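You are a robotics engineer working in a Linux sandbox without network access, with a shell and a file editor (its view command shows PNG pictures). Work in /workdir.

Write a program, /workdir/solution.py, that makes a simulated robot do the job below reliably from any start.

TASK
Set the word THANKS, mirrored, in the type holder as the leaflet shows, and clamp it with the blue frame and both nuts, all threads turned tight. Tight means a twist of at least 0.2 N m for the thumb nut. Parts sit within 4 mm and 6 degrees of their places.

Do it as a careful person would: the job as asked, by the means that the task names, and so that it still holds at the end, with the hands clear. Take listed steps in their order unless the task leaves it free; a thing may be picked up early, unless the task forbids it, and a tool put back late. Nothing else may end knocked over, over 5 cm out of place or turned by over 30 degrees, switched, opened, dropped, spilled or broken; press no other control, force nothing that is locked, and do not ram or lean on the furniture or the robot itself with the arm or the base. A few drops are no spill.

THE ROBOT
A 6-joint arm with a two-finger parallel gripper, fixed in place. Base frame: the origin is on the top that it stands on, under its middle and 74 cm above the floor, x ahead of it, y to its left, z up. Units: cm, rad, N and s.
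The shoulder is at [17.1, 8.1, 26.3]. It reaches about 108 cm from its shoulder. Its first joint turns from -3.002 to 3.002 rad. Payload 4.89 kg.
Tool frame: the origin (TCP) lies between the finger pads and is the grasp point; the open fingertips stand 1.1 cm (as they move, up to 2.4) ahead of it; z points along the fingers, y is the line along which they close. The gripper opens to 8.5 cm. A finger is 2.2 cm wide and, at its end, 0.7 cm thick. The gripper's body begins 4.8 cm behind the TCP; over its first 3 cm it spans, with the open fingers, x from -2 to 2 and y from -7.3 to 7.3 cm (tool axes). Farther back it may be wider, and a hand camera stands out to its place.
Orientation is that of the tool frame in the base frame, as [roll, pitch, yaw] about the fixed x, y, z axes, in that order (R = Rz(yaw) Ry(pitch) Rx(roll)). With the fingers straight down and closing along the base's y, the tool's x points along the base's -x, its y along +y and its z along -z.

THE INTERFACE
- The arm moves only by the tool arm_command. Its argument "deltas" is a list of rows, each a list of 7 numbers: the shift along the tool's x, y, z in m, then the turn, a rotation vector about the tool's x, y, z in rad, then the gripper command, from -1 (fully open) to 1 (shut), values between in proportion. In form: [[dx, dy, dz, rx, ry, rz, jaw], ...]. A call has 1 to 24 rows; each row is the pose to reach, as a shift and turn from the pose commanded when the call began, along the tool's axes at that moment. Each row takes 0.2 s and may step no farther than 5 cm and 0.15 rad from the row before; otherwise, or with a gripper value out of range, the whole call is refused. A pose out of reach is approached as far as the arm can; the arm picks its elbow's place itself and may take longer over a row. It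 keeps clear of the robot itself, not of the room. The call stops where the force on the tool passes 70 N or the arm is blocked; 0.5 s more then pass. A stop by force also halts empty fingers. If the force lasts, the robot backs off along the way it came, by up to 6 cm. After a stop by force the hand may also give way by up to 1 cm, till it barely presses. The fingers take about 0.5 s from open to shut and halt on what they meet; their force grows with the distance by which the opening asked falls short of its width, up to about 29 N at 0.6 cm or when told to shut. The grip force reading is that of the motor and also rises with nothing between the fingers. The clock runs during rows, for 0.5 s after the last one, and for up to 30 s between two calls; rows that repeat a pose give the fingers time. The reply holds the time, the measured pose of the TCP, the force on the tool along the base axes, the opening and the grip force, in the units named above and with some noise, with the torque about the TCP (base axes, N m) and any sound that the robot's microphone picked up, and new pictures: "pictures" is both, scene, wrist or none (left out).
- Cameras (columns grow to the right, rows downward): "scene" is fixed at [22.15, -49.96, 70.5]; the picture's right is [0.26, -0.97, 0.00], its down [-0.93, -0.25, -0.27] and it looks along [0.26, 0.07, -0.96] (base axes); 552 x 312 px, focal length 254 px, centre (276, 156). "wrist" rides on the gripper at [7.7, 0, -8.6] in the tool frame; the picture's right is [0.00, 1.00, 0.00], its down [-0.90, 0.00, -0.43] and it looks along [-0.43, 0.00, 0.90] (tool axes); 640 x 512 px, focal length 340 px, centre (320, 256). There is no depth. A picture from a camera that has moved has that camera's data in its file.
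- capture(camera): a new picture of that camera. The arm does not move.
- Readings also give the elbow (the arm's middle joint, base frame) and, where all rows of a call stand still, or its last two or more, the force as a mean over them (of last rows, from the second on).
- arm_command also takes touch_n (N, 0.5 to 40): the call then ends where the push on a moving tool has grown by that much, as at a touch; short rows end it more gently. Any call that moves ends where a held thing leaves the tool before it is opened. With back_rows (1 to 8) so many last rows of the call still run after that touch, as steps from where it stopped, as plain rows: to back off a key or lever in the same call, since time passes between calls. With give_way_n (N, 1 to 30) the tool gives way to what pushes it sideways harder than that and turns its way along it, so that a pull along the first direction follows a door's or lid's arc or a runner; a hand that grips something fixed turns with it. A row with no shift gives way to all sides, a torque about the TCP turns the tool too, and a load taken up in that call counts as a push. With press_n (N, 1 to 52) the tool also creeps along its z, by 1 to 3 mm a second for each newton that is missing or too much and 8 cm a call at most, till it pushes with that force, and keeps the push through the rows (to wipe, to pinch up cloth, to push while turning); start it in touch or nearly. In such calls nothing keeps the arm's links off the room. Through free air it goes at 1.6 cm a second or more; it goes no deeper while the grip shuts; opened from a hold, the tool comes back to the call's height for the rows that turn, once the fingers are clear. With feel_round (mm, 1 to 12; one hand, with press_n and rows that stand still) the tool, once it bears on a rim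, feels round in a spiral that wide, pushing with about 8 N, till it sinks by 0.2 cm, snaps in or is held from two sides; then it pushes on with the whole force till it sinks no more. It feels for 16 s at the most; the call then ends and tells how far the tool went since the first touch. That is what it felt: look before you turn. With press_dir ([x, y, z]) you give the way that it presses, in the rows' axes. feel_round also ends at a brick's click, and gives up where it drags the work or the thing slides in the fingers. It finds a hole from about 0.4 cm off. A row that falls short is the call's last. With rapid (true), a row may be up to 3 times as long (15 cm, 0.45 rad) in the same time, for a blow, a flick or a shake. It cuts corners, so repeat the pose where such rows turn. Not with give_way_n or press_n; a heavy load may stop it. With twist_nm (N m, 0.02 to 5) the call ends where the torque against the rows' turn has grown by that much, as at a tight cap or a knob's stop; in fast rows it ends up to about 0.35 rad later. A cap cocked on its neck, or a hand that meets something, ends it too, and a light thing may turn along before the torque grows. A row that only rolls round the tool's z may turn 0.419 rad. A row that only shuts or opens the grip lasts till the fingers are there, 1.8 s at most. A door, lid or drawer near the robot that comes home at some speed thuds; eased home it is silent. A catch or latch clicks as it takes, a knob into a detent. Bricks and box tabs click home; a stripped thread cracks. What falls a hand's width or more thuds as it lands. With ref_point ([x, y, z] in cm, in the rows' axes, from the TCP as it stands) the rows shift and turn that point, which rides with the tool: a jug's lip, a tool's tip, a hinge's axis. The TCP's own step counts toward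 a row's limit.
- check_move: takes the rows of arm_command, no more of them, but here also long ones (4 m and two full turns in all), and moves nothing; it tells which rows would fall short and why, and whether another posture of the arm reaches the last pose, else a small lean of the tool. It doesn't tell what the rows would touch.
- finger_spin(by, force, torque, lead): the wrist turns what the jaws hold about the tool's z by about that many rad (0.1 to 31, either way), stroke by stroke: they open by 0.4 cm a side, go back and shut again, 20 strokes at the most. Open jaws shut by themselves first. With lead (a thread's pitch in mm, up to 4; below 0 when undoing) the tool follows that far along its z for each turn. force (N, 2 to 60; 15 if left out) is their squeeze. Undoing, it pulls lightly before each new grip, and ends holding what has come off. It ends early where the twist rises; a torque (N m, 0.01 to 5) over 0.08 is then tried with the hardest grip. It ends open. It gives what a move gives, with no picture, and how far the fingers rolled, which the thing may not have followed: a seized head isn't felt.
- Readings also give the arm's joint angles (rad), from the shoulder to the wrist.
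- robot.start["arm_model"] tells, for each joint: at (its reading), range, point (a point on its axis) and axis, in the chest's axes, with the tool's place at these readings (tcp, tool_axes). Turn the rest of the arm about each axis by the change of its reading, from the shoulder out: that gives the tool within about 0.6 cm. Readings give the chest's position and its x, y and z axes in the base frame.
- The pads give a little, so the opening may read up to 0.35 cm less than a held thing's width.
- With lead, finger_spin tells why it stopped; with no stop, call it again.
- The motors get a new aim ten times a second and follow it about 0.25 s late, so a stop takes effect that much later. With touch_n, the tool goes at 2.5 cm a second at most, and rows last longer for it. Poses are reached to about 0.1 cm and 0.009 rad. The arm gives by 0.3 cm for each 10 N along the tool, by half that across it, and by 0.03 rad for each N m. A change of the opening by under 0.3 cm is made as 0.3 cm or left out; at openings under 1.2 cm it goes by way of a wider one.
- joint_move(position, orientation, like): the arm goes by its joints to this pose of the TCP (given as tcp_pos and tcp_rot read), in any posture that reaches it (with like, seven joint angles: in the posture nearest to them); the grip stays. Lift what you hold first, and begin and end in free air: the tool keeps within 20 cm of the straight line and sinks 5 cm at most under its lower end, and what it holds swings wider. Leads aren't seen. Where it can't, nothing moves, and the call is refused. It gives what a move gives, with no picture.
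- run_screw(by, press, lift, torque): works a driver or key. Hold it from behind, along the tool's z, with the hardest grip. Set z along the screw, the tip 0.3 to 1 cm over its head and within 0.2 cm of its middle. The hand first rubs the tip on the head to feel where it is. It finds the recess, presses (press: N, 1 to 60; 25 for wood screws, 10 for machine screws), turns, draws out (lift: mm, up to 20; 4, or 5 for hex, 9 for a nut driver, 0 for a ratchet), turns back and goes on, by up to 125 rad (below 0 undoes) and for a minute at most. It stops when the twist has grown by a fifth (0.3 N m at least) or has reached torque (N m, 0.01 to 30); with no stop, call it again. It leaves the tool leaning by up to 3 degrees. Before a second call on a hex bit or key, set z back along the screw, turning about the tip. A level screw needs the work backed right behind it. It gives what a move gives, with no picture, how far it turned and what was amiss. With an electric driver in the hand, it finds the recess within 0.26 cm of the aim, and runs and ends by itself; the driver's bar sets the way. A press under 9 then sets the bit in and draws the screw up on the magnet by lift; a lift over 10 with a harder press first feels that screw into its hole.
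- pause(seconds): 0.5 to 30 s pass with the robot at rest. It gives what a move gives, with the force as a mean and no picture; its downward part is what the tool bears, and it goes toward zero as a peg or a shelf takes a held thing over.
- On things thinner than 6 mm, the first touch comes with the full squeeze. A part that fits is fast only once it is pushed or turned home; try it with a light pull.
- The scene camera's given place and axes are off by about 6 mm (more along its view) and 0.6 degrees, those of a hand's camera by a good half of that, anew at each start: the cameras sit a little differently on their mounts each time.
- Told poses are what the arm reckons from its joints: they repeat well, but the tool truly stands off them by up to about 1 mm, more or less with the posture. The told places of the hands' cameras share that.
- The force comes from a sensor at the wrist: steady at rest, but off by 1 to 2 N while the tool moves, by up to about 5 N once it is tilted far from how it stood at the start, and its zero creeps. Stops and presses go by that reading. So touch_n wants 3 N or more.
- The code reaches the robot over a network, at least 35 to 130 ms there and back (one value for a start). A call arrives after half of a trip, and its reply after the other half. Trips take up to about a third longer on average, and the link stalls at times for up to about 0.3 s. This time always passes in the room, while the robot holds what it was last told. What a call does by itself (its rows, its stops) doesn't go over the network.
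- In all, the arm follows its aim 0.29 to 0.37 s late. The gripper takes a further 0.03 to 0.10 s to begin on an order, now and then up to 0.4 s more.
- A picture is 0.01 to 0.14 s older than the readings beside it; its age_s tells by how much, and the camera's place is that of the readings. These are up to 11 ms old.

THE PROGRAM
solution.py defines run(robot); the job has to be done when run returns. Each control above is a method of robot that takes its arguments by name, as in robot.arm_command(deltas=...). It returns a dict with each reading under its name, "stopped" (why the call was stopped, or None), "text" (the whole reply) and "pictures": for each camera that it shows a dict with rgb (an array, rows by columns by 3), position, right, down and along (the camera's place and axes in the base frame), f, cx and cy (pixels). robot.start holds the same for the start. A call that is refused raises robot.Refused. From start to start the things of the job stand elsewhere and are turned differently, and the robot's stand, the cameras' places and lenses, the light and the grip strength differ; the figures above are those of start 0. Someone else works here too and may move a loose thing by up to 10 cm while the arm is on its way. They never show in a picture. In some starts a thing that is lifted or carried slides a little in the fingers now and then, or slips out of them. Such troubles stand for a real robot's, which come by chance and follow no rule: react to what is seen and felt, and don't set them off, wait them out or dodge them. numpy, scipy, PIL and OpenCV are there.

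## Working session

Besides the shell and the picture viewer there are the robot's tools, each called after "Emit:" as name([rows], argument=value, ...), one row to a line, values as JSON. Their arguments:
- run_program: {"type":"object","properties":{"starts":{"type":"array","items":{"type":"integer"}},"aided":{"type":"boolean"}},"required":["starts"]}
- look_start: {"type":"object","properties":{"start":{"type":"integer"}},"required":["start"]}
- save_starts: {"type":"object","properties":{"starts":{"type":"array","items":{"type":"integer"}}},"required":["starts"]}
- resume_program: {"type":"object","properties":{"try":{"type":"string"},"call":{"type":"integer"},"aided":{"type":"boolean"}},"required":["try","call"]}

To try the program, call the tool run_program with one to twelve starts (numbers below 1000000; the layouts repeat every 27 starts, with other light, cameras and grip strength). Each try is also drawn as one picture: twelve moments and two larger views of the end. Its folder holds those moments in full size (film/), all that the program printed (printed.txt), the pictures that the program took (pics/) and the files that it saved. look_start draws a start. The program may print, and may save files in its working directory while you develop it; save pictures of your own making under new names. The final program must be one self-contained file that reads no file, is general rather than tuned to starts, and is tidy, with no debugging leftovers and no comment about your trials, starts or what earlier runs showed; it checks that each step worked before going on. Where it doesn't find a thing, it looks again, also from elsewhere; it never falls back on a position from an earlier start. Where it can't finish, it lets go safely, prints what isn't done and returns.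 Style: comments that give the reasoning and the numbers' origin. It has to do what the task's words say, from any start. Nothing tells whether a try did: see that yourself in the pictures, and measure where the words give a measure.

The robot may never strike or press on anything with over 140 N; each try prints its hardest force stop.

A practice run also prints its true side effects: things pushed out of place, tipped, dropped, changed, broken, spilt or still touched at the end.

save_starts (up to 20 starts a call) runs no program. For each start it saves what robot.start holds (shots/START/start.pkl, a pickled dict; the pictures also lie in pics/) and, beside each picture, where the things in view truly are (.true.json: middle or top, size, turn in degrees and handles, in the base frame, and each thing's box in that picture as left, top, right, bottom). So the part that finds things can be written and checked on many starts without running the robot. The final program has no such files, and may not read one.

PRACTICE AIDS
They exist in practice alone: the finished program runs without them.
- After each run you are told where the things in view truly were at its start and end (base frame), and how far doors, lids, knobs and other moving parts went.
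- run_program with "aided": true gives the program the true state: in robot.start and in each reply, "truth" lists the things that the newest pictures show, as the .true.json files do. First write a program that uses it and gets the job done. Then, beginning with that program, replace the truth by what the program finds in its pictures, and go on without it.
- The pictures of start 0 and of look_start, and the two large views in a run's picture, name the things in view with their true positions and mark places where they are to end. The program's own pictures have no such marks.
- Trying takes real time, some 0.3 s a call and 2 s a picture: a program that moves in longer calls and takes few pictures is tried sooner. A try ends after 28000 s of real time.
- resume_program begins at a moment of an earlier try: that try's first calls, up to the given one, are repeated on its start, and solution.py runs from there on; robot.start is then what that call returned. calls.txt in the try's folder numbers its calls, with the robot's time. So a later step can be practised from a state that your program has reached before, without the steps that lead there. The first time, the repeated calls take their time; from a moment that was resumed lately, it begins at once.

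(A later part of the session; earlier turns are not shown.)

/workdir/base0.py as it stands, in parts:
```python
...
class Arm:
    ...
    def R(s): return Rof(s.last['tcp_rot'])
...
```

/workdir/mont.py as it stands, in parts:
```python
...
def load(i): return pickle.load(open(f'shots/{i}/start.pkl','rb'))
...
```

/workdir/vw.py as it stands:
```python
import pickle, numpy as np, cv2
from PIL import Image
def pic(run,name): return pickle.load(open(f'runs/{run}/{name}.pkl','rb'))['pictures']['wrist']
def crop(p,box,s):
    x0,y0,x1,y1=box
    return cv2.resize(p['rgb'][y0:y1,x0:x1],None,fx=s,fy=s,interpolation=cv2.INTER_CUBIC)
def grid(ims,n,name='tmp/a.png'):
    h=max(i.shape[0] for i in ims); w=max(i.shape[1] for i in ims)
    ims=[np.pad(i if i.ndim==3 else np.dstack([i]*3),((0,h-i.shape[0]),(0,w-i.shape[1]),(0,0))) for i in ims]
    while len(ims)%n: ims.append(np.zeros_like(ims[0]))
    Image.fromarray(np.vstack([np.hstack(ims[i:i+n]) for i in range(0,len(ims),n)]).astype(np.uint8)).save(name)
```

View /workdir/tmp/a.png

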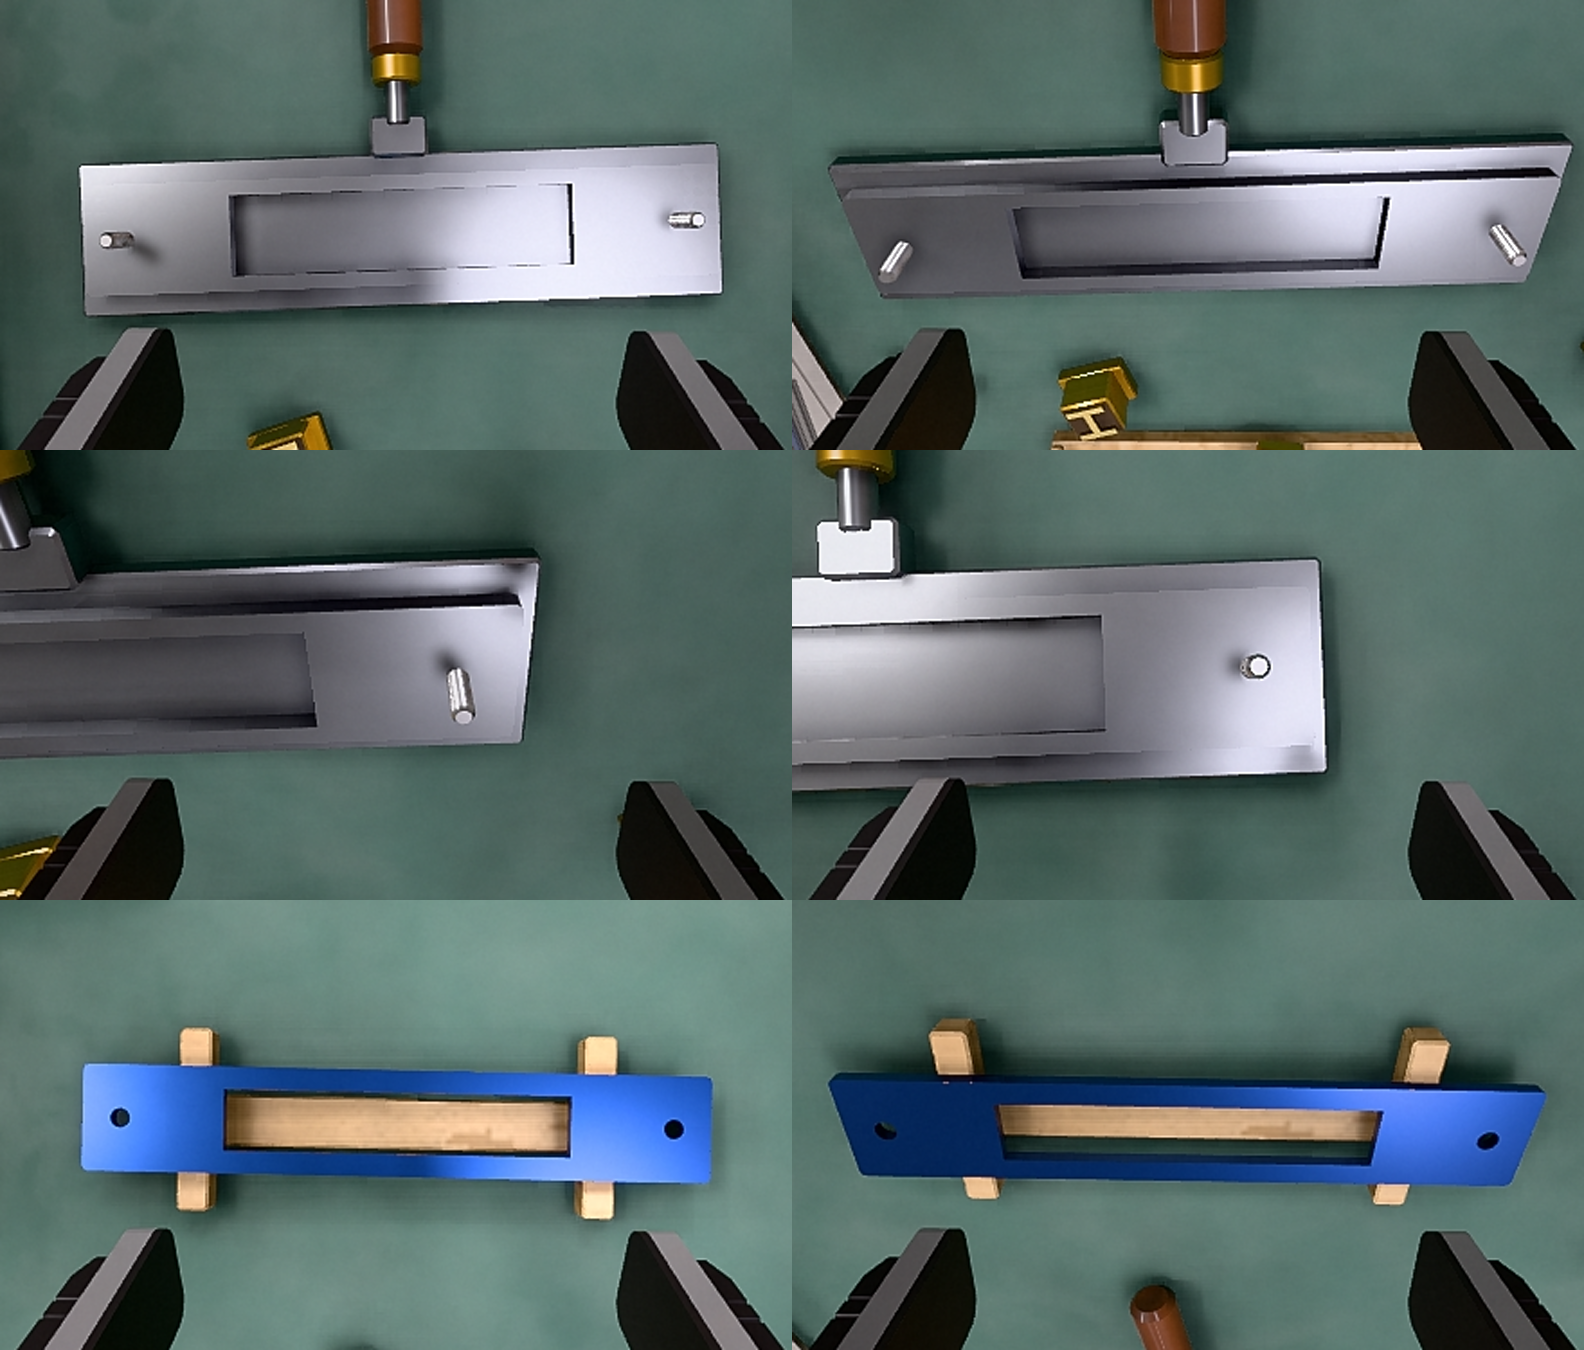

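View /workdir/tmp/b.png

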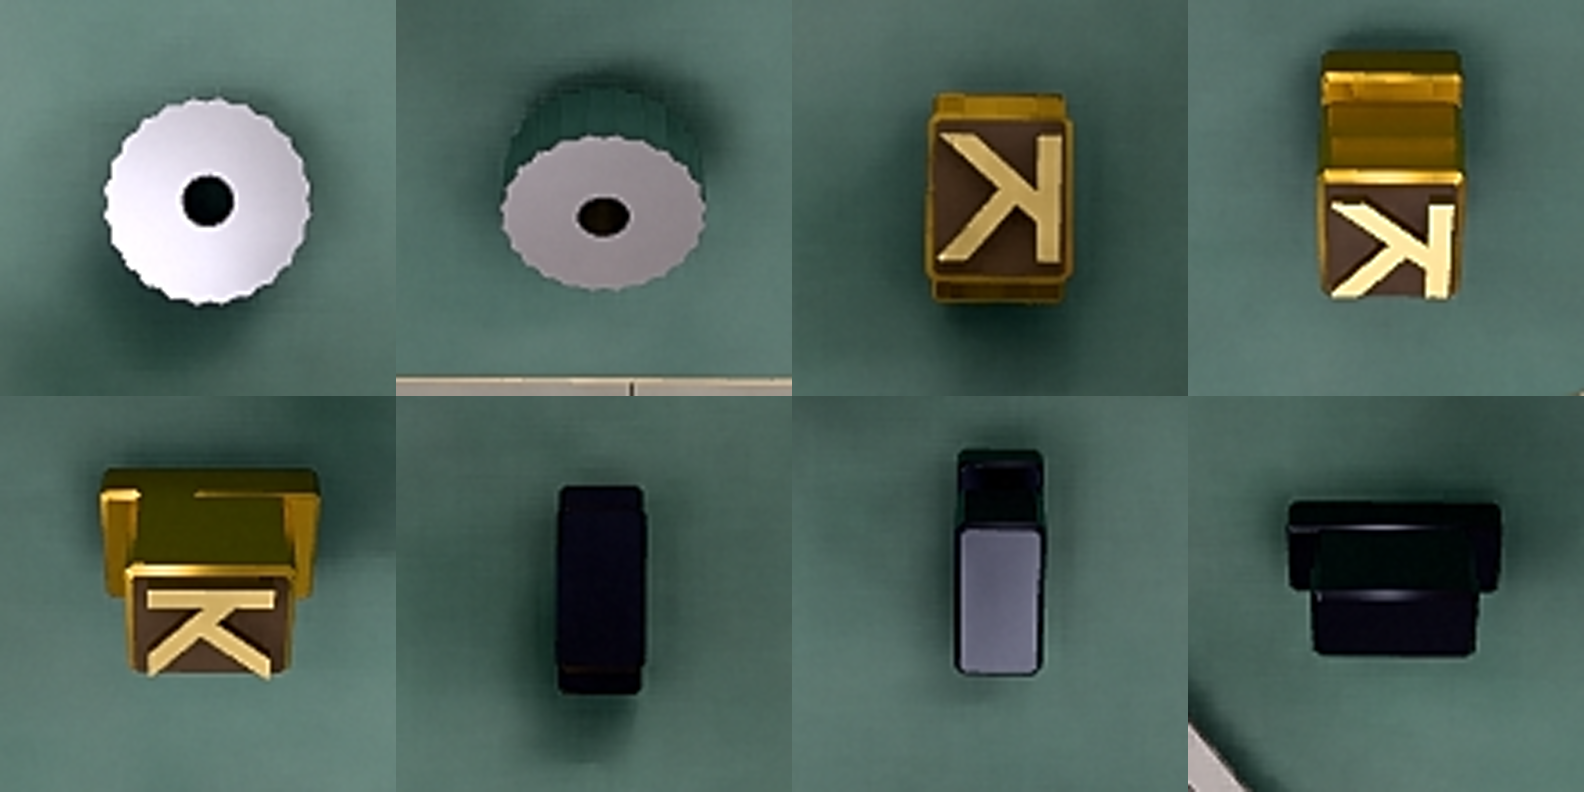

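View /workdir/runs/005_start0/film.png

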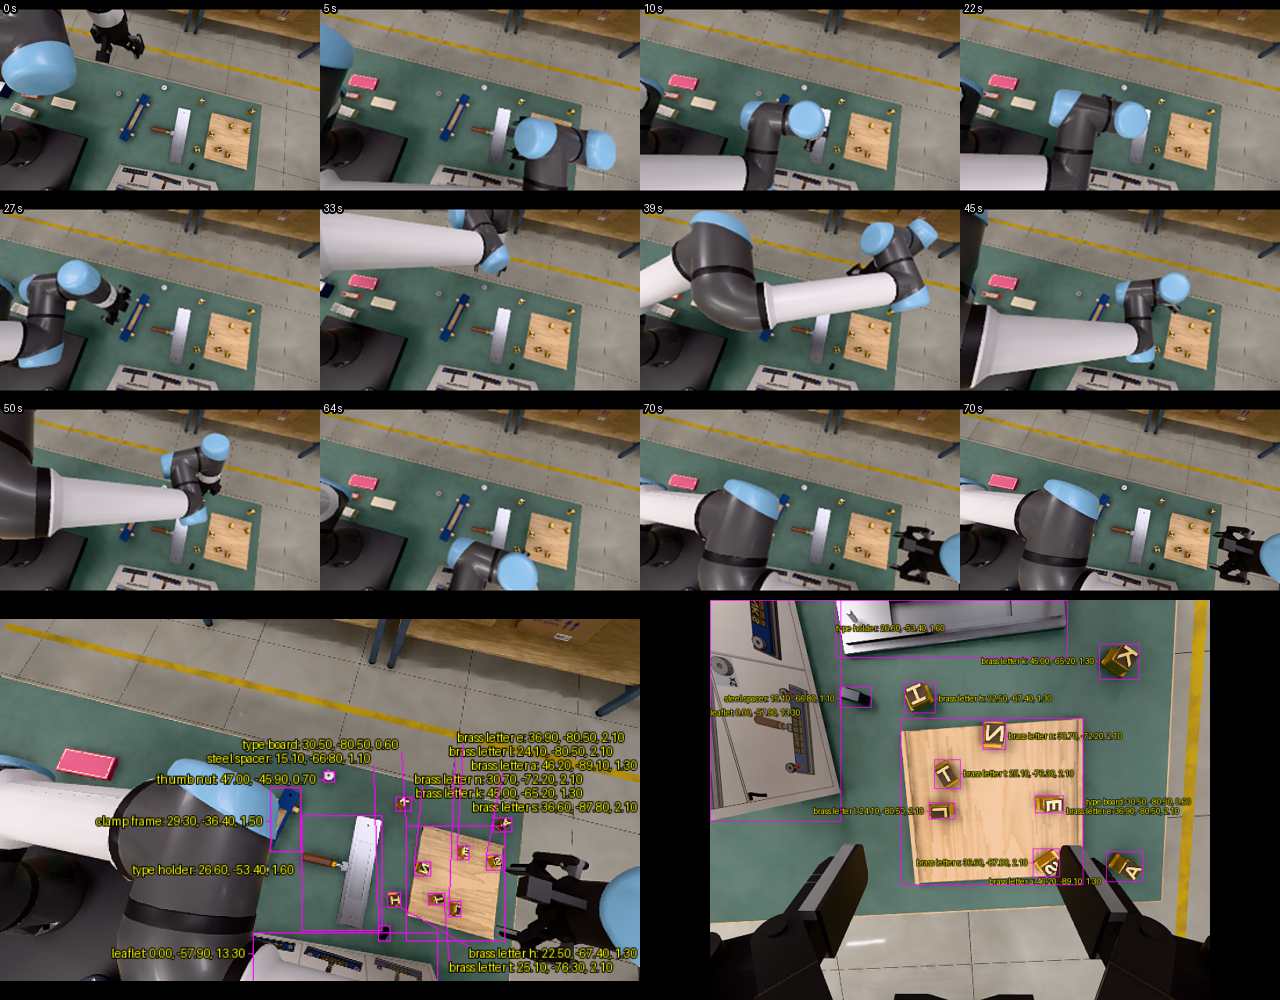

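```bash
cd /workdir; mkdir -p src; cat > kin.py <<'E'
import numpy as np, json, pickle
from scipy.spatial.transform import Rotation as Rot
UP=np.array([0,0,1.])
def ik(p,R,base=np.array([6,0,26.3]),L1=42.5,L2=39.2,D4=13.4,D5=10.,D6=24.2):
    z=R[:,2]; W=p-D6*z-base
    r=np.hypot(W[0],W[1])
    if r<D4: return None
    q0=np.arctan2(W[1],W[0])-np.arcsin(D4/r)
    u=np.array([np.cos(q0),np.sin(q0),0]); a=np.array([-u[1],u[0],0])
    dl=-np.arcsin(np.clip(z@a,-1,1)); phi=np.arctan2(-z@u,-z[2])
    e=u*np.cos(phi)-UP*np.sin(phi)
    w=W-D5*e; x,h=w@u,w[2]
    c=(x*x+h*h-L1**2-L2**2)/(2*L1*L2)
    if abs(c)>1: return None
    q3=np.arccos(c); q1=np.arctan2(x,h)-np.arctan2(L2*np.sin(q3),L1+L2*np.cos(q3))
    q6=np.arctan2(np.cross(-e,R[:,0])@z,-e@R[:,0])
    return np.array([q0,q1,0,q3,q1+q3-phi,np.pi/2+dl,q6])
if __name__=='__main__':
    import glob
    for f in sorted(glob.glob('runs/005_start0/*.pkl'))[:6]:
        d=pickle.load(open(f,'rb'))
        print(np.round(ik(np.array(d['tcp_pos']),Rot.from_euler('xyz',d['tcp_rot']).as_matrix())-d['joint angles'],3))
    for i in range(27):
        T={}
        for j in (i,i+27):
          if j<40:
            for c in ('scene','wrist'):
                for t in json.load(open(f'shots/{j}/pics/000_{c}.true.json'))['things']: T[(t['name'],tuple(t['centre']))]=t
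        s=''
        for t in T.values():
            r=np.hypot(t['centre'][0]-6,t['centre'][1])
            if (r>90 or r<32) and 'box' not in t['name'] and 'reel' not in t['name']: s+=f" {t['name'].split()[-1]}:{r:.0f}"
        print(i,s)
    for j in (1,8,13): print(pickle.load(open(f'shots/{j}/start.pkl','rb'))['arm_model']['point'][0])
E
python3 kin.py
```

```text
Traceback (most recent call last):
  File "/workdir/kin.py", line 22, in <module>
    print(np.round(ik(np.array(d['tcp_pos']),Rot.from_euler('xyz',d['tcp_rot']).as_matrix())-d['joint angles'],3))
                               ~^^^^^^^^^^^
KeyError: 'tcp_pos'
```

```bash
cd /workdir; python3 -c "
import pickle
d=pickle.load(open('runs/005_start0/h0.pkl','rb')); print(d.keys(), d['text']); print({k:v for k,v in d['pictures']['wrist'].items() if k!='rgb'})"
sed -i "s#sorted(glob.glob('runs/005_start0/\*.pkl'))\[:6\]#[f'shots/{k}/start.pkl' for k in range(6)]#" kin.py; python3 kin.py
```

```text
dict_keys(['stopped', 'text', 'taken', 'truth', 'pictures']) taken
{'position': array([ 26.68, -58.31,  24.9 ]), 'right': array([1.    , 0.0021, 0.0032]), 'down': array([ 0.0021, -1.    ,  0.0045]), 'along': array([ 0.0032, -0.0045, -1.    ]), 'f': 340.1, 'cx': 320.0, 'cy': 256.0, 'age_s': 0.107}
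[ 0.001 -0.     0.    -0.001 -0.001  0.     0.001]
[-0.001  0.001  0.     0.     0.     0.    -0.   ]
[0.    0.001 0.    0.    0.002 0.    0.001]
[-0.    -0.     0.     0.001  0.001  0.001  0.   ]
[ 0.    -0.001  0.    -0.     0.002 -0.    -0.   ]
[-0.001 -0.     0.     0.    -0.    -0.001  0.   ]
0  s:93 a:98
1  n:97 spacer:102
2  k:93 n:94 h:96 spacer:91
3  n:93 spacer:95 nut:22
4  s:94 spacer:94
5  s:95 k:99 n:90 h:91
6  nut:31
7  n:100
8  h:91 n:96 nut:28
9  s:94 n:100 a:91 h:97
10  a:101
11  s:95 n:91
12  s:94 a:97
13  nut:24
14  k:98 h:93
15  n:95
16  nut:25
17  n:95 a:90 nut:23
18  nut:24
19  k:92 n:91 nut:28
20  s:92 k:91 a:91 h:102 spacer:91
21  a:97
22  h:94 spacer:90
23  n:99 h:90 spacer:100
24  k:90
25  h:96 t:99
26  k:90 frame:30
[6.0, 0.0, 0.0]
[6.0, 0.0, 0.0]
[6.0, 0.0, 0.0]
```

```bash
cd /workdir; df -h . | tail -1; python3 - <<'E'
from vw import *
from scipy.spatial.transform import Rotation as Rot
ims=[]
for i in range(16):
    d=pickle.load(open(f'shots/{i}/start.pkl','rb')); w=d['pictures']['wrist']
    R=Rot.from_euler('xyz',d['tcp_rot']).as_matrix()
    print(i,np.round(R.T@(w['position']-d['tcp_pos']),2),np.round(R.T@w['along'],4),np.round(R.T@w['right'],4),d['opening'])
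    c=crop(w,(100,290,230,440),3)
    cv2.line(c,(0,69),(390,69),(255,0,0),1); cv2.line(c,(303,0),(303,450),(255,0,0),1)
    ims.append(c)
grid(ims[:8],4)
E
```

```text
/dev/vda        252G  1.5G   80G   2% /
0 [ 7.58  0.05 -8.52] [-0.4307  0.0011  0.9025] [ 0.0025  1.     -0.    ] 8.51
1 [ 7.73  0.1  -8.54] [-0.4304 -0.0018  0.9026] [2.e-04 1.e+00 2.e-03] 8.53
2 [ 7.61 -0.07 -8.55] [-4.304e-01  5.000e-04  9.026e-01] [1.5e-03 1.0e+00 1.0e-04] 8.53
3 [ 7.67 -0.14 -8.56] [-4.313e-01 -5.000e-04  9.022e-01] [-1.3e-03  1.0e+00 -1.0e-04] 8.53
4 [ 7.64 -0.09 -8.54] [-4.297e-01  4.000e-04  9.029e-01] [-4.e-04  1.e+00 -7.e-04] 8.53
5 [ 7.82 -0.01 -8.54] [-4.306e-01 -2.000e-04  9.026e-01] [-5.e-04  1.e+00 -1.e-04] 8.53
6 [ 7.57  0.03 -8.56] [-4.313e-01 -1.000e-04  9.023e-01] [0.0021 1.     0.0011] 8.53
7 [ 7.59 -0.04 -8.52] [-4.318e-01  1.000e-04  9.020e-01] [1.7e-03 1.0e+00 7.0e-04] 8.51
8 [ 7.74  0.08 -8.53] [-4.301e-01  9.000e-04  9.028e-01] [-3.0e-04  1.0e+00 -1.1e-03] 8.52
9 [ 7.64 -0.09 -8.55] [-4.317e-01  3.000e-04  9.020e-01] [-1.3e-03  1.0e+00 -9.0e-04] 8.52
10 [ 7.63  0.09 -8.54] [-0.4307 -0.0011  0.9024] [4.0e-04 1.0e+00 1.5e-03] 8.53
11 [ 7.63 -0.09 -8.57] [-0.4306  0.001   0.9026] [ 1.4e-03  1.0e+00 -5.0e-04] 8.52
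12 [ 7.8  -0.02 -8.56] [-4.304e-01 -8.000e-04  9.026e-01] [-2.e-03  1.e+00 -1.e-04] 8.51
13 [ 7.64  0.12 -8.54] [-4.302e-01  3.000e-04  9.028e-01] [5.e-04 1.e+00 0.e+00] 8.52
14 [ 7.76 -0.07 -8.52] [-4.315e-01 -8.000e-04  9.021e-01] [5.0e-04 1.0e+00 1.2e-03] 8.53
15 [ 7.8   0.02 -8.53] [-4.304e-01  4.000e-04  9.027e-01] [1.8e-03 1.0e+00 4.0e-04] 8.53
```

View /workdir/tmp/a.png

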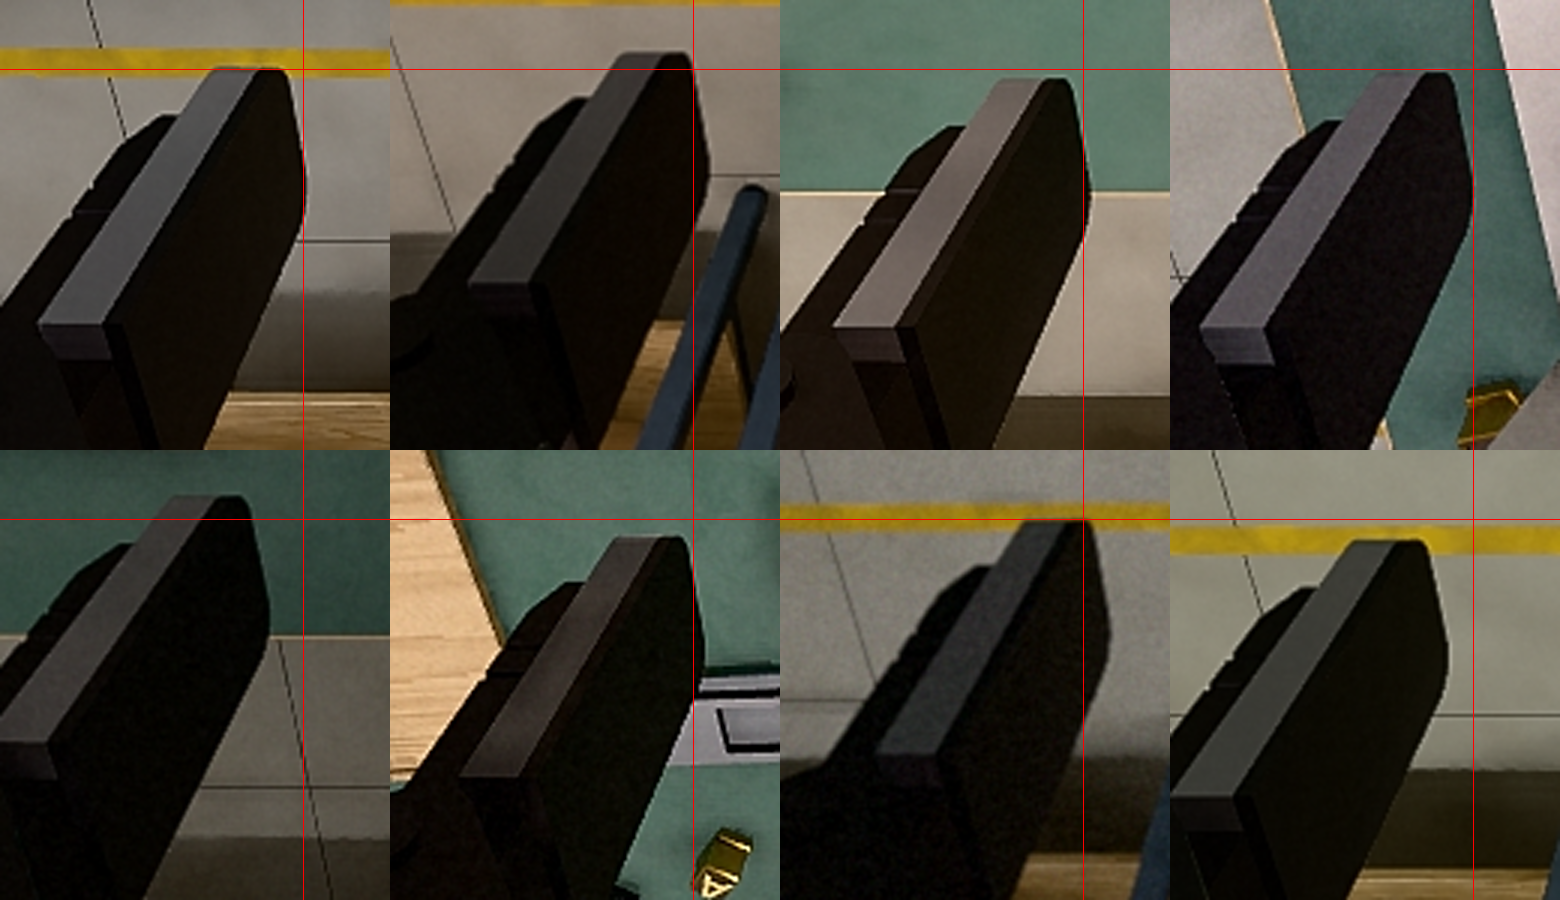

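```bash
cd /workdir; cat > base1.py <<'E'
import numpy as np, cv2, pickle
from scipy.spatial.transform import Rotation as Rot
UP=np.array([0,0,1.]); pi=np.pi
BASE=np.array([6,0,26.3]); L1,L2,D4,D5,D6=42.5,39.2,13.4,10.,24.2
def rv(v): return Rot.from_rotvec(v).as_matrix()
def down(yaw):
    c,s=np.cos(yaw),np.sin(yaw)
    return np.array([[c,s,0],[s,-c,0],[0,0,-1.]])
CAM_P=np.array([7.7,0,-8.55]); CAM_T=np.arctan2(0.4307,0.9025)
def Ry(a): return rv([0,a,0])
def ik(p,R):
    z=R[:,2]; W=p-D6*z-BASE
    r=np.hypot(W[0],W[1])
    if r<D4: return None
    q0=np.arctan2(W[1],W[0])-np.arcsin(D4/r)
    u=np.array([np.cos(q0),np.sin(q0),0]); a=np.array([-u[1],u[0],0])
    dl=-np.arcsin(np.clip(z@a,-1,1)); phi=np.arctan2(-z@u,-z[2])
    e=u*np.cos(phi)-UP*np.sin(phi)
    w=W-D5*e; x,h=w@u,w[2]
    c=(x*x+h*h-L1**2-L2**2)/(2*L1*L2)
    q6=np.arctan2(np.cross(-e,R[:,0])@z,-e@R[:,0])
    return c,np.array([phi,dl,q6])
def wristR(p,w):
    phi,dl,q6=w
    r=np.hypot(p[0]-6,p[1]); q0=np.arctan2(p[1],p[0]-6)-np.arcsin((D4-D6*np.sin(dl))/r)
    u=np.array([np.cos(q0),np.sin(q0),0]); a=np.array([-u[1],u[0],0])
    e=u*np.cos(phi)-UP*np.sin(phi); d=-UP*np.cos(phi)-u*np.sin(phi)
    z=d*np.cos(dl)-a*np.sin(dl); x=rv(z*q6)@(-e)
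    return np.column_stack([x,np.cross(z,x),z])
def ok(p,R):
    r=ik(np.array(p,float),R)
    return r is not None and -0.95<r[0]<0.99 and abs(r[1][2])<3.02
class Arm:
    def __init__(s,robot):
        s.r=robot; s.last=robot.start; s.jaw=-1; s.n=0
    @property
    def p(s): return np.array(s.last['tcp_pos'])
    @property
    def R(s): return Rot.from_euler('xyz',s.last['tcp_rot']).as_matrix()
    def cmd(s,rows,**kw):
        s.last=s.r.arm_command(deltas=[[float(x) for x in r] for r in rows],**kw)
        if s.last['stopped']: print('STOP',s.last['stopped'])
        return s.last
    def rows(s,poses):
        return [[*(s.R.T@(p-s.p)/100),*Rot.from_matrix(s.R.T@R).as_rotvec(),s.jaw] for p,R in poses]
    def go(s,p,R=None,step=4.5,rstep=0.13,**kw):
        p=np.array(p,float)
        if R is None: R=s.R
        w0=ik(s.p,s.R)[1]; w1=ik(p,R)[1]; p0=s.p
        n=int(max(1,np.ceil(np.linalg.norm(p-p0)/step)))
        while True:
            poses=[(p0+(p-p0)*t,wristR(p0+(p-p0)*t,w0+(w1-w0)*t)) for t in np.linspace(0,1,n+1)]
            if max(Rot.from_matrix(a[1].T@b[1]).magnitude() for a,b in zip(poses,poses[1:]))<=rstep: break
            n+=1
        poses=poses[1:]
        while poses:
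            k=20 if len(poses)>22 else len(poses)
            s.cmd(s.rows(poses[:k]),**kw); poses=poses[k:]
            if s.last['stopped']: break
        return s.last
    def grip(s,w):
        s.jaw=float(np.clip(1-2*w/8.5,-1,1)); return s.cmd([[0,0,0,0,0,0,s.jaw]])
    def snap(s,name):
        r=s.cmd([[0,0,0,0,0,0,s.jaw]]*2,pictures='wrist')
        d=dict(r); d['pictures']={'wrist':r['pictures']['wrist']}
        pickle.dump(d,open(f'{name}.pkl','wb'))
        return r
def look(a,name,tgt,dist,yaw,tilt,off=0.0):
    "camera axis tilted by tilt; target seen off rad above the axis"
    R=down(yaw)@Ry(CAM_T-tilt)
    ray=R@np.array([-np.sin(CAM_T-off),0,np.cos(CAM_T-off)])
    p=np.array(tgt)-ray*dist-R@CAM_P
    if not ok(p,R): print('skip',name); return
    if np.linalg.norm((p-a.p)[:2])>3 or Rot.from_matrix(a.R.T@R).magnitude()>0.3:
        if a.p[2]<8: a.go([a.p[0],a.p[1],9])
        a.go([p[0],p[1],max(p[2],9)],R)
    a.go(p,R); a.snap(name)
E
cat base1.py > solution.py; cat >> solution.py <<'E'
def run(robot):
    a=Arm(robot)
    T={t['name'].split()[-1]:t for t in robot.start['truth']}
    a.go([a.p[0],a.p[1],34])
    f=T['frame']; y=np.radians(f['yaw'])
    for i,(dy,tilt,dist) in enumerate([(pi/2,0.1,21),(-pi/2,0.1,21),(-pi/2,0.7,22),(pi/2,0.7,22),(0.2,0.3,24),(pi-0.5,0.3,24),(pi/2,0.44,32),(0.9,0.44,24)]):
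        look(a,f'f{i}',f['centre'],dist,y+dy,tilt,0.25)
    h=T['holder']; y=np.radians(h['yaw']); ex=np.array([np.cos(y),np.sin(y),0]); ey=np.array([-np.sin(y),np.cos(y),0])
    c=np.array(h['centre'])-5.3*ey
    for i,(dx,dy,tilt,dist) in enumerate([(0,pi/2,0.2,20),(0,-pi/2,0.2,20),(0,-pi/2,1.0,22),(0,pi/2,1.0,22),(8,0.2,1.0,16),(-8,pi-0.4,1.0,16),(8,pi/2,0.44,12),(-8,pi/2,0.44,12),(8,-pi/2,1.1,14),(0,0.3,0.44,24)]):
        look(a,f'h{i}',c+dx*ex,dist,y+dy,tilt,0.25)
    for k in ['s','k','n','h','t','a','spacer','nut']:
        t=T[k]; y=np.radians(t['yaw']); c=np.array(t['centre']); c[2]=t['foot_top_z'][1]
        for i,(dy,tilt,dist,off) in enumerate([(pi/2,0.44,11,0.44),(-pi/2,0.44,11,0.44),(pi/2,1.1,13,0.2),(-pi/2,1.1,13,0.2),(0,1.1,13,0.2),(pi,0.6,12,0.1)]):
            look(a,f'{k}_{i}',c,dist,y+dy,tilt,off)
    a.go([a.p[0],a.p[1],12])
    a.go([42,-5,12],down(pi/2)); a.go([45,-28,12],down(pi/2))
    for w in (8.5,4.0,2.1,0):
        a.grip(w); r=a.snap(f'g{w}'); print(w,r['opening'])
    a.grip(8.5)
    look(a,'ped',[20,-12,0],45,0.3,0.6,0.2)
    look(a,'ped2',[20,-12,0],45,-0.8,0.6,0.2)
E
```

```text
(no output)
```

Emit:
run_program(starts=[13], aided=true)

```text
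start 13: the program ran to its end; ended at 526 s after 274 calls; force stops 0; side effects: none; picture: runs/006_start13/film.png
truly, at the start (base frame, cm): type holder middle [31.7, -34.9, 1.6], turned 180.0 degrees; brass letter s middle [36.5, -49.9, 1.3], turned -88.0 degrees; brass letter k middle [49.7, -52.7, 1.3], turned 168.0 degrees; brass letter n middle [18.5, -71.2, 1.3], turned -83.0 degrees; brass letter a middle [26.9, -53.4, 1.0], turned -75.0 degrees; brass letter h middle [35.3, -64.4, 2.1], turned -131.0 degrees; brass letter t middle [51.6, -37.8, 1.3], turned -30.0 degrees; steel spacer middle [33.5, -46.4, 1.1], turned -90.0 degrees; clamp frame middle [38.8, -20.3, 1.5], turned 178.0 degrees; thumb nut middle [29.2, -6.5, 0.7], turned -67.0 degrees; thumb nut middle [40.9, 0.5, 0.7], turned 25.0 degrees; frame rest middle [38.8, -20.3, 0.6], turned 178.0 degrees; nesting box lid middle [31.5, 14.0, 0.7], turned 92.0 degrees
truly, at the end (base frame, cm): type holder middle [31.8, -34.7, 1.6], turned 179.0 degrees; brass letter s middle [36.5, -49.9, 1.3], turned -88.0 degrees; brass letter k middle [49.7, -52.7, 1.3], turned 168.0 degrees; brass letter a middle [30.0, -43.8, 1.0], turned -35.0 degrees; brass letter h middle [44.2, -63.7, 2.1], turned -149.0 degrees; brass letter t middle [51.6, -37.8, 1.3], turned -30.0 degrees; steel spacer middle [33.5, -46.4, 1.1], turned -90.0 degrees; clamp frame middle [38.8, -20.3, 1.5], turned 178.0 degrees; thumb nut middle [29.2, -6.5, 0.7], turned -67.0 degrees; thumb nut middle [40.9, 0.5, 0.7], turned 25.0 degrees; frame rest middle [38.8, -20.3, 0.6], turned 178.0 degrees
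skip h8
STOP stopped in row 1: the arm was blocked (forearm on something outside); the commanded pose is now the measured one
STOP stopped in row 9: the arm was blocked (forearm on something outside); the commanded pose is now the measured one
skip n_4
STOP stopped in row 1: the arm was blocked (forearm on something outside); the commanded pose is now the measured one
STOP stopped in row 16: the arm was blocked (hand on something outside); the commanded pose is now the measured one
STOP stopped in row 3: the arm was blocked (hand on something outside); the commanded pose is now the measured one
STOP stopped in row 1: the arm was blocked (forearm on something outside); the commanded pose is now the measured one
skip a_4
8.5 8.52
4.0 4.0
2.1 2.07
0 0.0
```

```bash
cd /workdir; python3 - <<'E'
from vw import *
import os
r='006_start13'
ims=[]
for k in ['s','k','n','h','t','a','spacer']:
    for i in range(6):
        f=f'runs/{r}/{k}_{i}.pkl'
        if not os.path.exists(f): ims.append(np.zeros((10,10,3),np.uint8)); continue
        d=pickle.load(open(f,'rb')); p=d['pictures']['wrist']
        t=[t for t in d['truth'] if t['name'].split()[-1]==k]
        if not t: ims.append(np.zeros((10,10,3),np.uint8)); continue
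        c=np.array(t[0]['centre'])-p['position']
        u=int(320+p['f']*(c@p['right'])/(c@p['along'])); v=int(256+p['f']*(c@p['down'])/(c@p['along']))
        u=np.clip(u,60,580); v=np.clip(v,60,450)
        ims.append(crop(p,(u-60,v-60,u+60,v+60),2.1))
grid(ims[:30],6)
grid(ims[30:],6,'tmp/b.png')
d=pickle.load(open(f'runs/{r}/f0.pkl','rb'))
from scipy.spatial.transform import Rotation as Rot
for n in ['f0','f1','f2','f3','f4','h0','h3','n_0','t_3','g0']:
    d=pickle.load(open(f'runs/{r}/{n}.pkl','rb')); w=d['pictures']['wrist']
    R=Rot.from_euler('xyz',d['tcp_rot']).as_matrix()
    print(n,np.round(R.T@(w['position']-d['tcp_pos']),2),np.round(R.T@w['along'],4),np.round(R.T@w['right'],4),d['opening'])
E
```

```text
f0 [ 7.55 -0.02 -8.54] [-4.308e-01 -4.000e-04  9.025e-01] [6.e-04 1.e+00 7.e-04] 8.52
f1 [ 7.73  0.03 -8.49] [-0.43    0.0012  0.9029] [ 1.1e-03  1.0e+00 -9.0e-04] 8.52
f2 [ 7.8   0.02 -8.52] [-4.316e-01  9.000e-04  9.020e-01] [ 3.e-04  1.e+00 -9.e-04] 8.52
f3 [ 7.59 -0.01 -8.5 ] [-0.4298  0.0015  0.9029] [ 1.7e-03  1.0e+00 -8.0e-04] 8.52
f4 [ 7.66  0.07 -8.54] [-4.307e-01  7.000e-04  9.025e-01] [ 6.e-04  1.e+00 -6.e-04] 8.52
h0 [ 7.54 -0.07 -8.57] [-0.4289 -0.      0.9034] [8.e-04 1.e+00 3.e-04] 8.52
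h3 [ 7.63 -0.03 -8.46] [-0.4304  0.0011  0.9027] [ 5.e-04  1.e+00 -8.e-04] 8.52
n_0 [ 7.73 -0.09 -8.56] [-4.294e-01  6.000e-04  9.032e-01] [ 9.e-04  1.e+00 -3.e-04] 8.52
t_3 [ 7.63  0.02 -8.47] [-0.4299  0.0018  0.9028] [ 0.0014  1.     -0.0014] 8.52
g0 [ 7.81  0.02 -8.54] [-4.300e-01  6.000e-04  9.028e-01] [ 3.e-04  1.e+00 -5.e-04] 0.0
```

View /workdir/tmp/a.png

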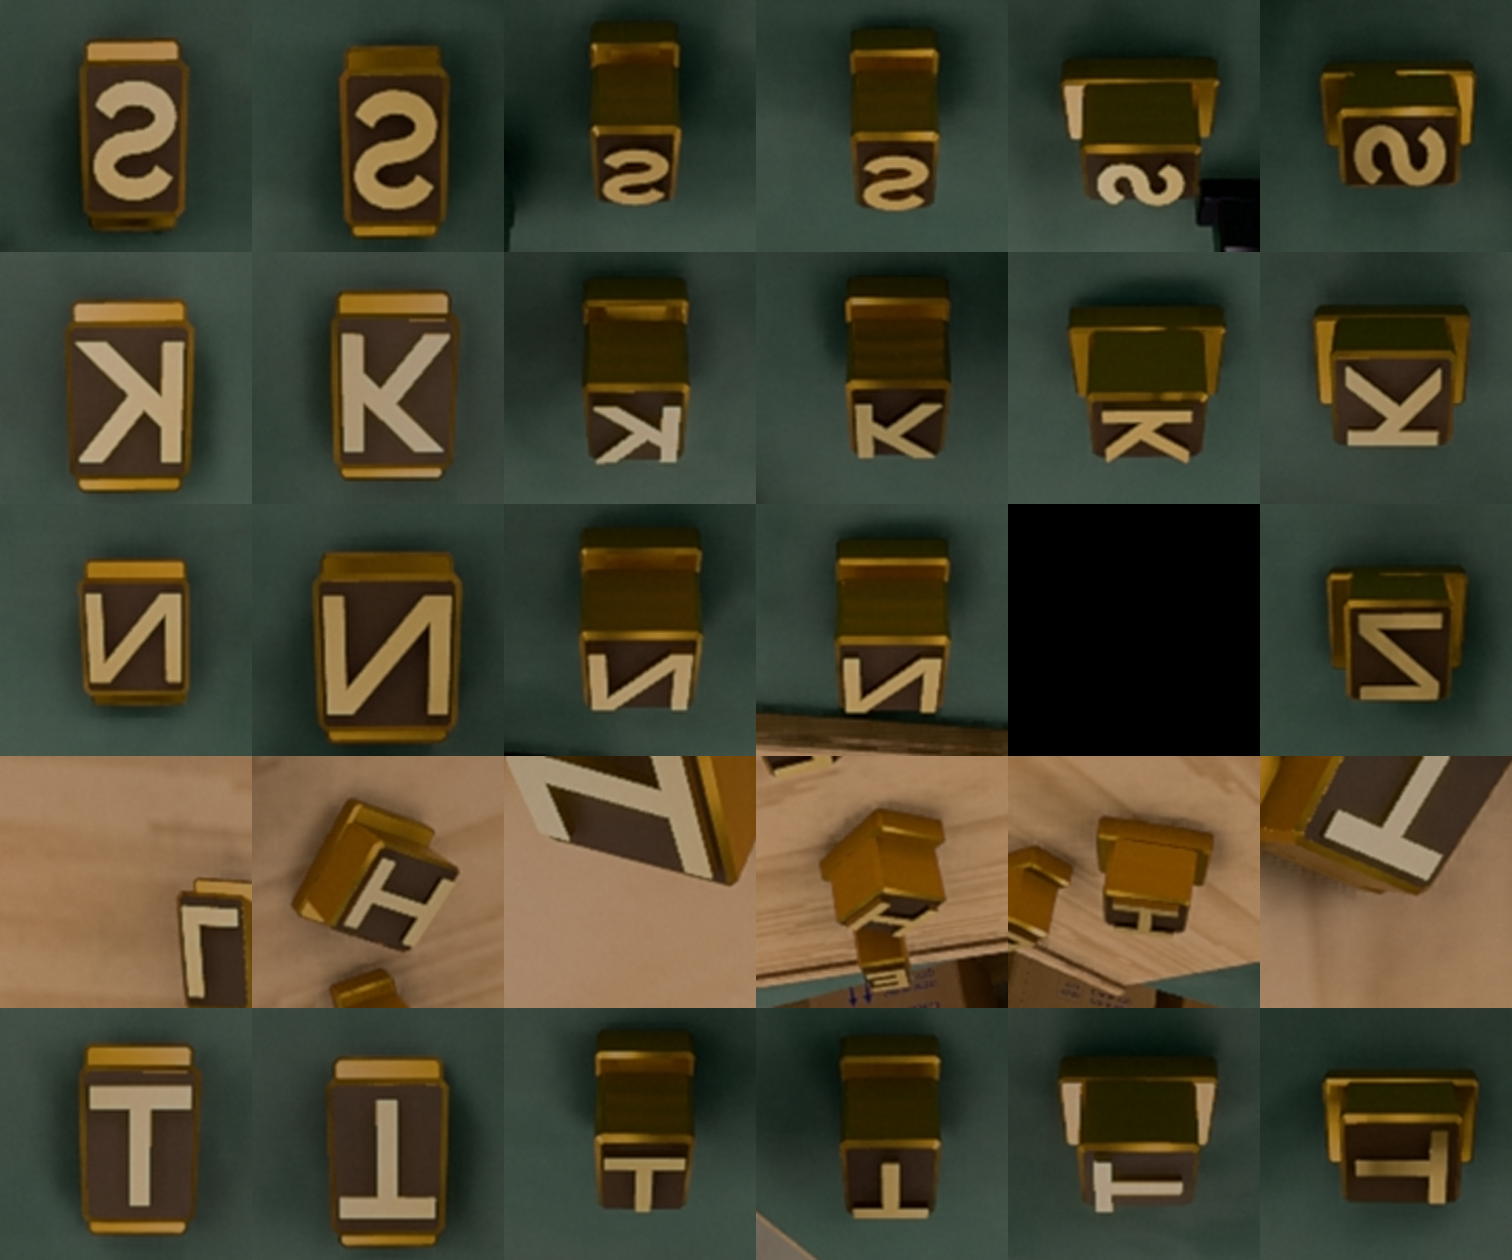

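View /workdir/tmp/b.png

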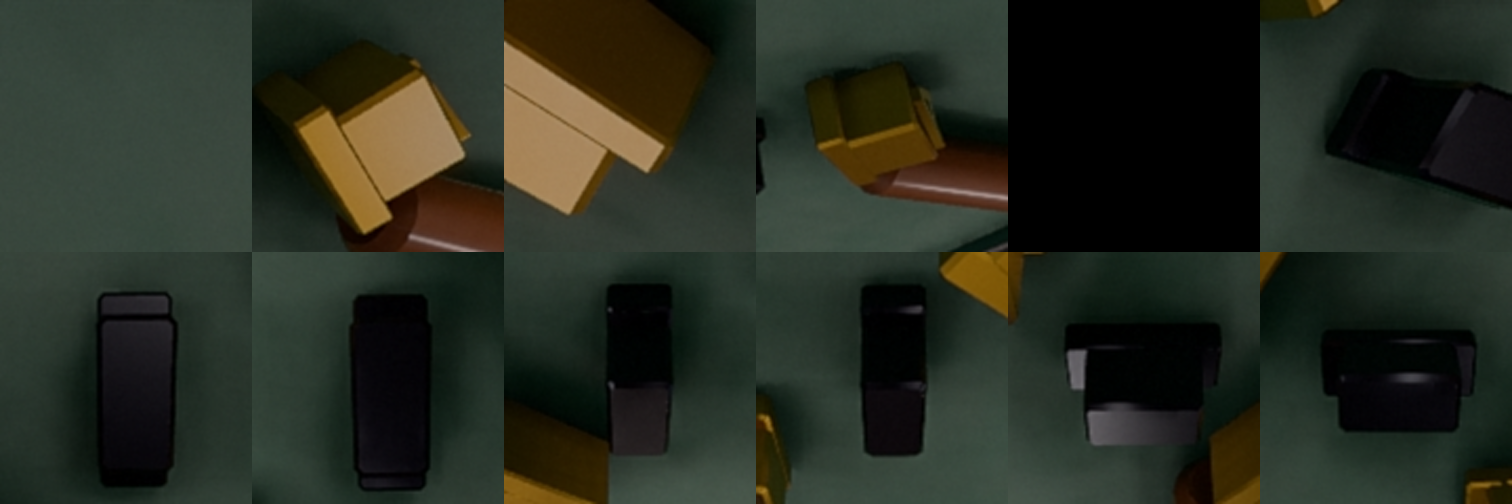

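```bash
cd /workdir; python3 - <<'E'
from vw import *
import glob
from scipy.spatial.transform import Rotation as Rot
D=[(f.split('/')[-1][:-4],pickle.load(open(f,'rb'))) for f in glob.glob('runs/006_start13/*.pkl')]
D.sort(key=lambda x:x[1]['t'])
last={}
for n,d in D:
    for t in d['truth']:
        if 'nut' in t['name'] or 'box' in t['name']: continue
        k=t['name']
        if k in last and np.linalg.norm(np.array(t['centre'])-last[k][0])>0.15: print(n,d['t'],k,last[k],t['centre'],d['tcp_pos'])
        last[k]=(t['centre'],n)
A=[];b=[]
for n,d in D:
    w=d['pictures']['wrist']; R=Rot.from_euler('xyz',d['tcp_rot']).as_matrix()
    A.append(np.hstack([R,np.eye(3)])); b.append(w['position']-d['tcp_pos'])
A=np.vstack(A); b=np.concatenate(b); x=np.linalg.lstsq(A,b,rcond=None)[0]; print(x,(A@x-b).reshape(-1,3).std(0))
for (n,d),r in list(zip(D,(b-A@x).reshape(-1,3)+x[3:]))[::4]: print(n,np.round(r,2),d['tcp_pos'],d['joint angles'])
E
grep -n "" runs/006_start13/printed.txt | head; head -5 runs/006_start13/calls.txt
```

```text
s_0 126.0 brass letter a ([26.9, -53.4, 1.0], 'h9') [26.4, -46.5, 1.0] [28.83, -50.22, 4.94]
n_3 251.4 leaflet ([3.3, -49.9, 13.3], 'n_2') [3.0, -49.7, 13.3] [19.26, -71.5, 9.27]
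n_5 256.9 brass letter h ([35.3, -64.4, 2.1], 'n_3') [39.9, -63.7, 2.1] [18.51, -74.7, 8.2]
n_5 256.9 brass letter l ([27.1, -65.2, 2.1], 'n_3') [31.8, -63.1, 2.1] [18.51, -74.7, 8.2]
n_5 256.9 type board ([33.5, -65.1, 0.6], 'n_3') [38.2, -64.1, 0.6] [18.51, -74.7, 8.2]
n_5 256.9 brass letter e ([39.9, -65.1, 2.1], 'n_3') [44.4, -65.0, 2.1] [18.51, -74.7, 8.2]
n_5 256.9 leaflet ([3.0, -49.7, 13.3], 'n_3') [11.8, -44.4, 13.3] [18.51, -74.7, 8.2]
h_0 262.7 type holder ([31.7, -34.9, 1.6], 'n_5') [31.8, -34.7, 1.6] [27.34, -64.16, 9.99]
h_0 262.7 brass letter a ([26.4, -46.5, 1.0], 'n_5') [30.0, -43.8, 1.0] [27.34, -64.16, 9.99]
h_0 262.7 brass letter h ([39.9, -63.7, 2.1], 'n_5') [44.2, -63.7, 2.1] [27.34, -64.16, 9.99]
h_0 262.7 brass letter l ([31.8, -63.1, 2.1], 'n_5') [36.3, -62.0, 2.1] [27.34, -64.16, 9.99]
h_0 262.7 type board ([38.2, -64.1, 0.6], 'n_5') [42.7, -63.9, 0.6] [27.34, -64.16, 9.99]
h_0 262.7 brass letter e ([44.4, -65.0, 2.1], 'n_5') [48.4, -65.7, 2.1] [27.34, -64.16, 9.99]
h_0 262.7 leaflet ([11.8, -44.4, 13.3], 'n_5') [16.3, -40.3, 14.7] [27.34, -64.16, 9.99]
h_1 270.5 leaflet ([16.3, -40.3, 14.7], 'h_0') [13.1, -48.4, 14.3] [40.71, -71.2, 8.99]
h_2 278.9 leaflet ([13.1, -48.4, 14.3], 'h_1') [12.3, -49.9, 13.3] [34.4, -63.64, 9.33]
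h_3 288.2 brass letter n ([18.5, -71.2, 1.3], 'h_2') [18.4, -71.4, 1.3] [36.09, -65.23, 9.23]
h_3 288.2 leaflet ([12.3, -49.9, 13.3], 'h_2') [8.7, -51.0, 13.3] [36.09, -65.23, 9.23]
h_4 293.3 brass letter n ([18.4, -71.4, 1.3], 'h_3') [13.2, -77.5, 1.3] [36.05, -63.55, 9.3]
h_4 293.3 leaflet ([8.7, -51.0, 13.3], 'h_3') [8.2, -56.5, 13.3] [36.05, -63.55, 9.3]
h_5 301.9 leaflet ([8.2, -56.5, 13.3], 'h_4') [7.8, -55.9, 13.3] [33.25, -66.8, 6.53]
a_0 361.5 brass letter n ([13.2, -77.5, 1.3], 't_5') [12.5, -78.2, 1.3] [19.54, -55.26, 4.59]
a_0 361.5 leaflet ([7.8, -55.9, 13.3], 't_0') [6.9, -56.6, 13.3] [19.54, -55.26, 4.59]
[ 7.67811905e+00  1.43239175e-03 -8.62387673e+00  2.98029262e-02
  1.18521948e-01 -9.48328783e-02] [0.01459602 0.01686484 0.01811662]
f0 [ 0.03  0.1  -0.12] [39.06, -12.84, 11.59] [-0.546, 0.124, 0.0, 2.602, 2.902, 1.871, -2.11]
f4 [-0.    0.07 -0.08] [43.88, -19.4, 15.89] [-0.728, 0.134, 0.0, 2.22, 2.262, 1.682, -0.885]
h0 [ 0.07  0.12 -0.09] [31.74, -23.24, 11.36] [-1.037, 0.066, 0.0, 2.672, 2.953, 1.698, -2.618]
h4 [ 0.03  0.18 -0.09] [23.94, -29.61, 10.08] [-1.824, 0.075, 0.0, 2.621, 2.433, 1.082, -2.093]
h9 [ 0.02  0.09 -0.11] [34.71, -28.72, 16.55] [-1.119, 0.024, 0.0, 2.342, 2.363, 1.578, -1.419]
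s_3 [ 0.03  0.1  -0.08] [37.63, -49.86, 8.54] [-1.501, 0.571, 0.0, 2.079, 2.676, 0.918, -1.527]
k_1 [ 0.02  0.11 -0.13] [48.09, -60.09, 4.98] [-1.143, 0.853, 0.0, 1.41, 2.262, 1.571, 0.63]
k_5 [ 0.05  0.13 -0.08] [46.55, -52.06, 5.78] [-1.068, 0.749, 0.0, 1.573, 2.222, 1.691, 2.283]
n_3 [ 0.02  0.12 -0.07] [19.26, -71.5, 9.27] [-1.775, 0.827, 0.0, 1.417, 2.021, 0.953, -1.963]
h_2 [ 0.03  0.11 -0.1 ] [34.4, -63.64, 9.33] [-1.237, 1.054, 0.0, 0.86, 1.33, 1.88, 2.71]
t_0 [ 0.02  0.13 -0.1 ] [47.77, -44.45, 4.92] [-1.038, 0.648, 0.0, 1.84, 2.487, 1.569, 1.058]
t_4 [ 0.07  0.12 -0.13] [50.55, -37.23, 8.52] [-0.846, 0.812, 0.0, 1.354, 1.538, 1.765, 2.882]
a_2 [ 0.05  0.11 -0.11] [25.78, -53.68, 7.96] [-1.196, 0.66, 0.0, 1.859, 2.431, 2.222, 1.712]
spacer_1 [ 0.02  0.13 -0.1 ] [41.16, -46.39, 4.48] [-1.152, 0.616, 0.0, 1.922, 2.532, 1.578, -1.143]
spacer_5 [ 0.04  0.12 -0.08] [33.52, -49.57, 5.36] [-1.283, 0.569, 0.0, 2.066, 2.784, 1.614, 0.279]
nut_3 [ 0.01  0.1  -0.09] [40.4, 1.5, 7.29] [-0.609, 0.321, 0.0, 2.334, 2.066, 1.255, -2.709]
g4.0 [ 0.03  0.11 -0.09] [45.08, -27.96, 12.07] [-0.901, 0.283, 0.0, 2.194, 2.485, 1.576, 0.672]
ped2 [ 0.03  0.15 -0.08] [25.99, -18.2, 34.22] [-1.189, -0.52, 0.0, 2.183, 1.52, 1.639, 2.758]
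1:skip h8
2:STOP stopped in row 1: the arm was blocked (forearm on something outside); the commanded pose is now the measured one
3:STOP stopped in row 9: the arm was blocked (forearm on something outside); the commanded pose is now the measured one
4:skip n_4
5:STOP stopped in row 1: the arm was blocked (forearm on something outside); the commanded pose is now the measured one
6:STOP stopped in row 16: the arm was blocked (hand on something outside); the commanded pose is now the measured one
7:STOP stopped in row 3: the arm was blocked (hand on something outside); the commanded pose is now the measured one
8:STOP stopped in row 1: the arm was blocked (forearm on something outside); the commanded pose is now the measured one
9:skip a_4
10:8.5 8.52
1 1.1 s arm_command
2 4.3 s arm_command
3 5.2 s arm_command
4 6.2 s arm_command
5 10.9 s arm_command
```

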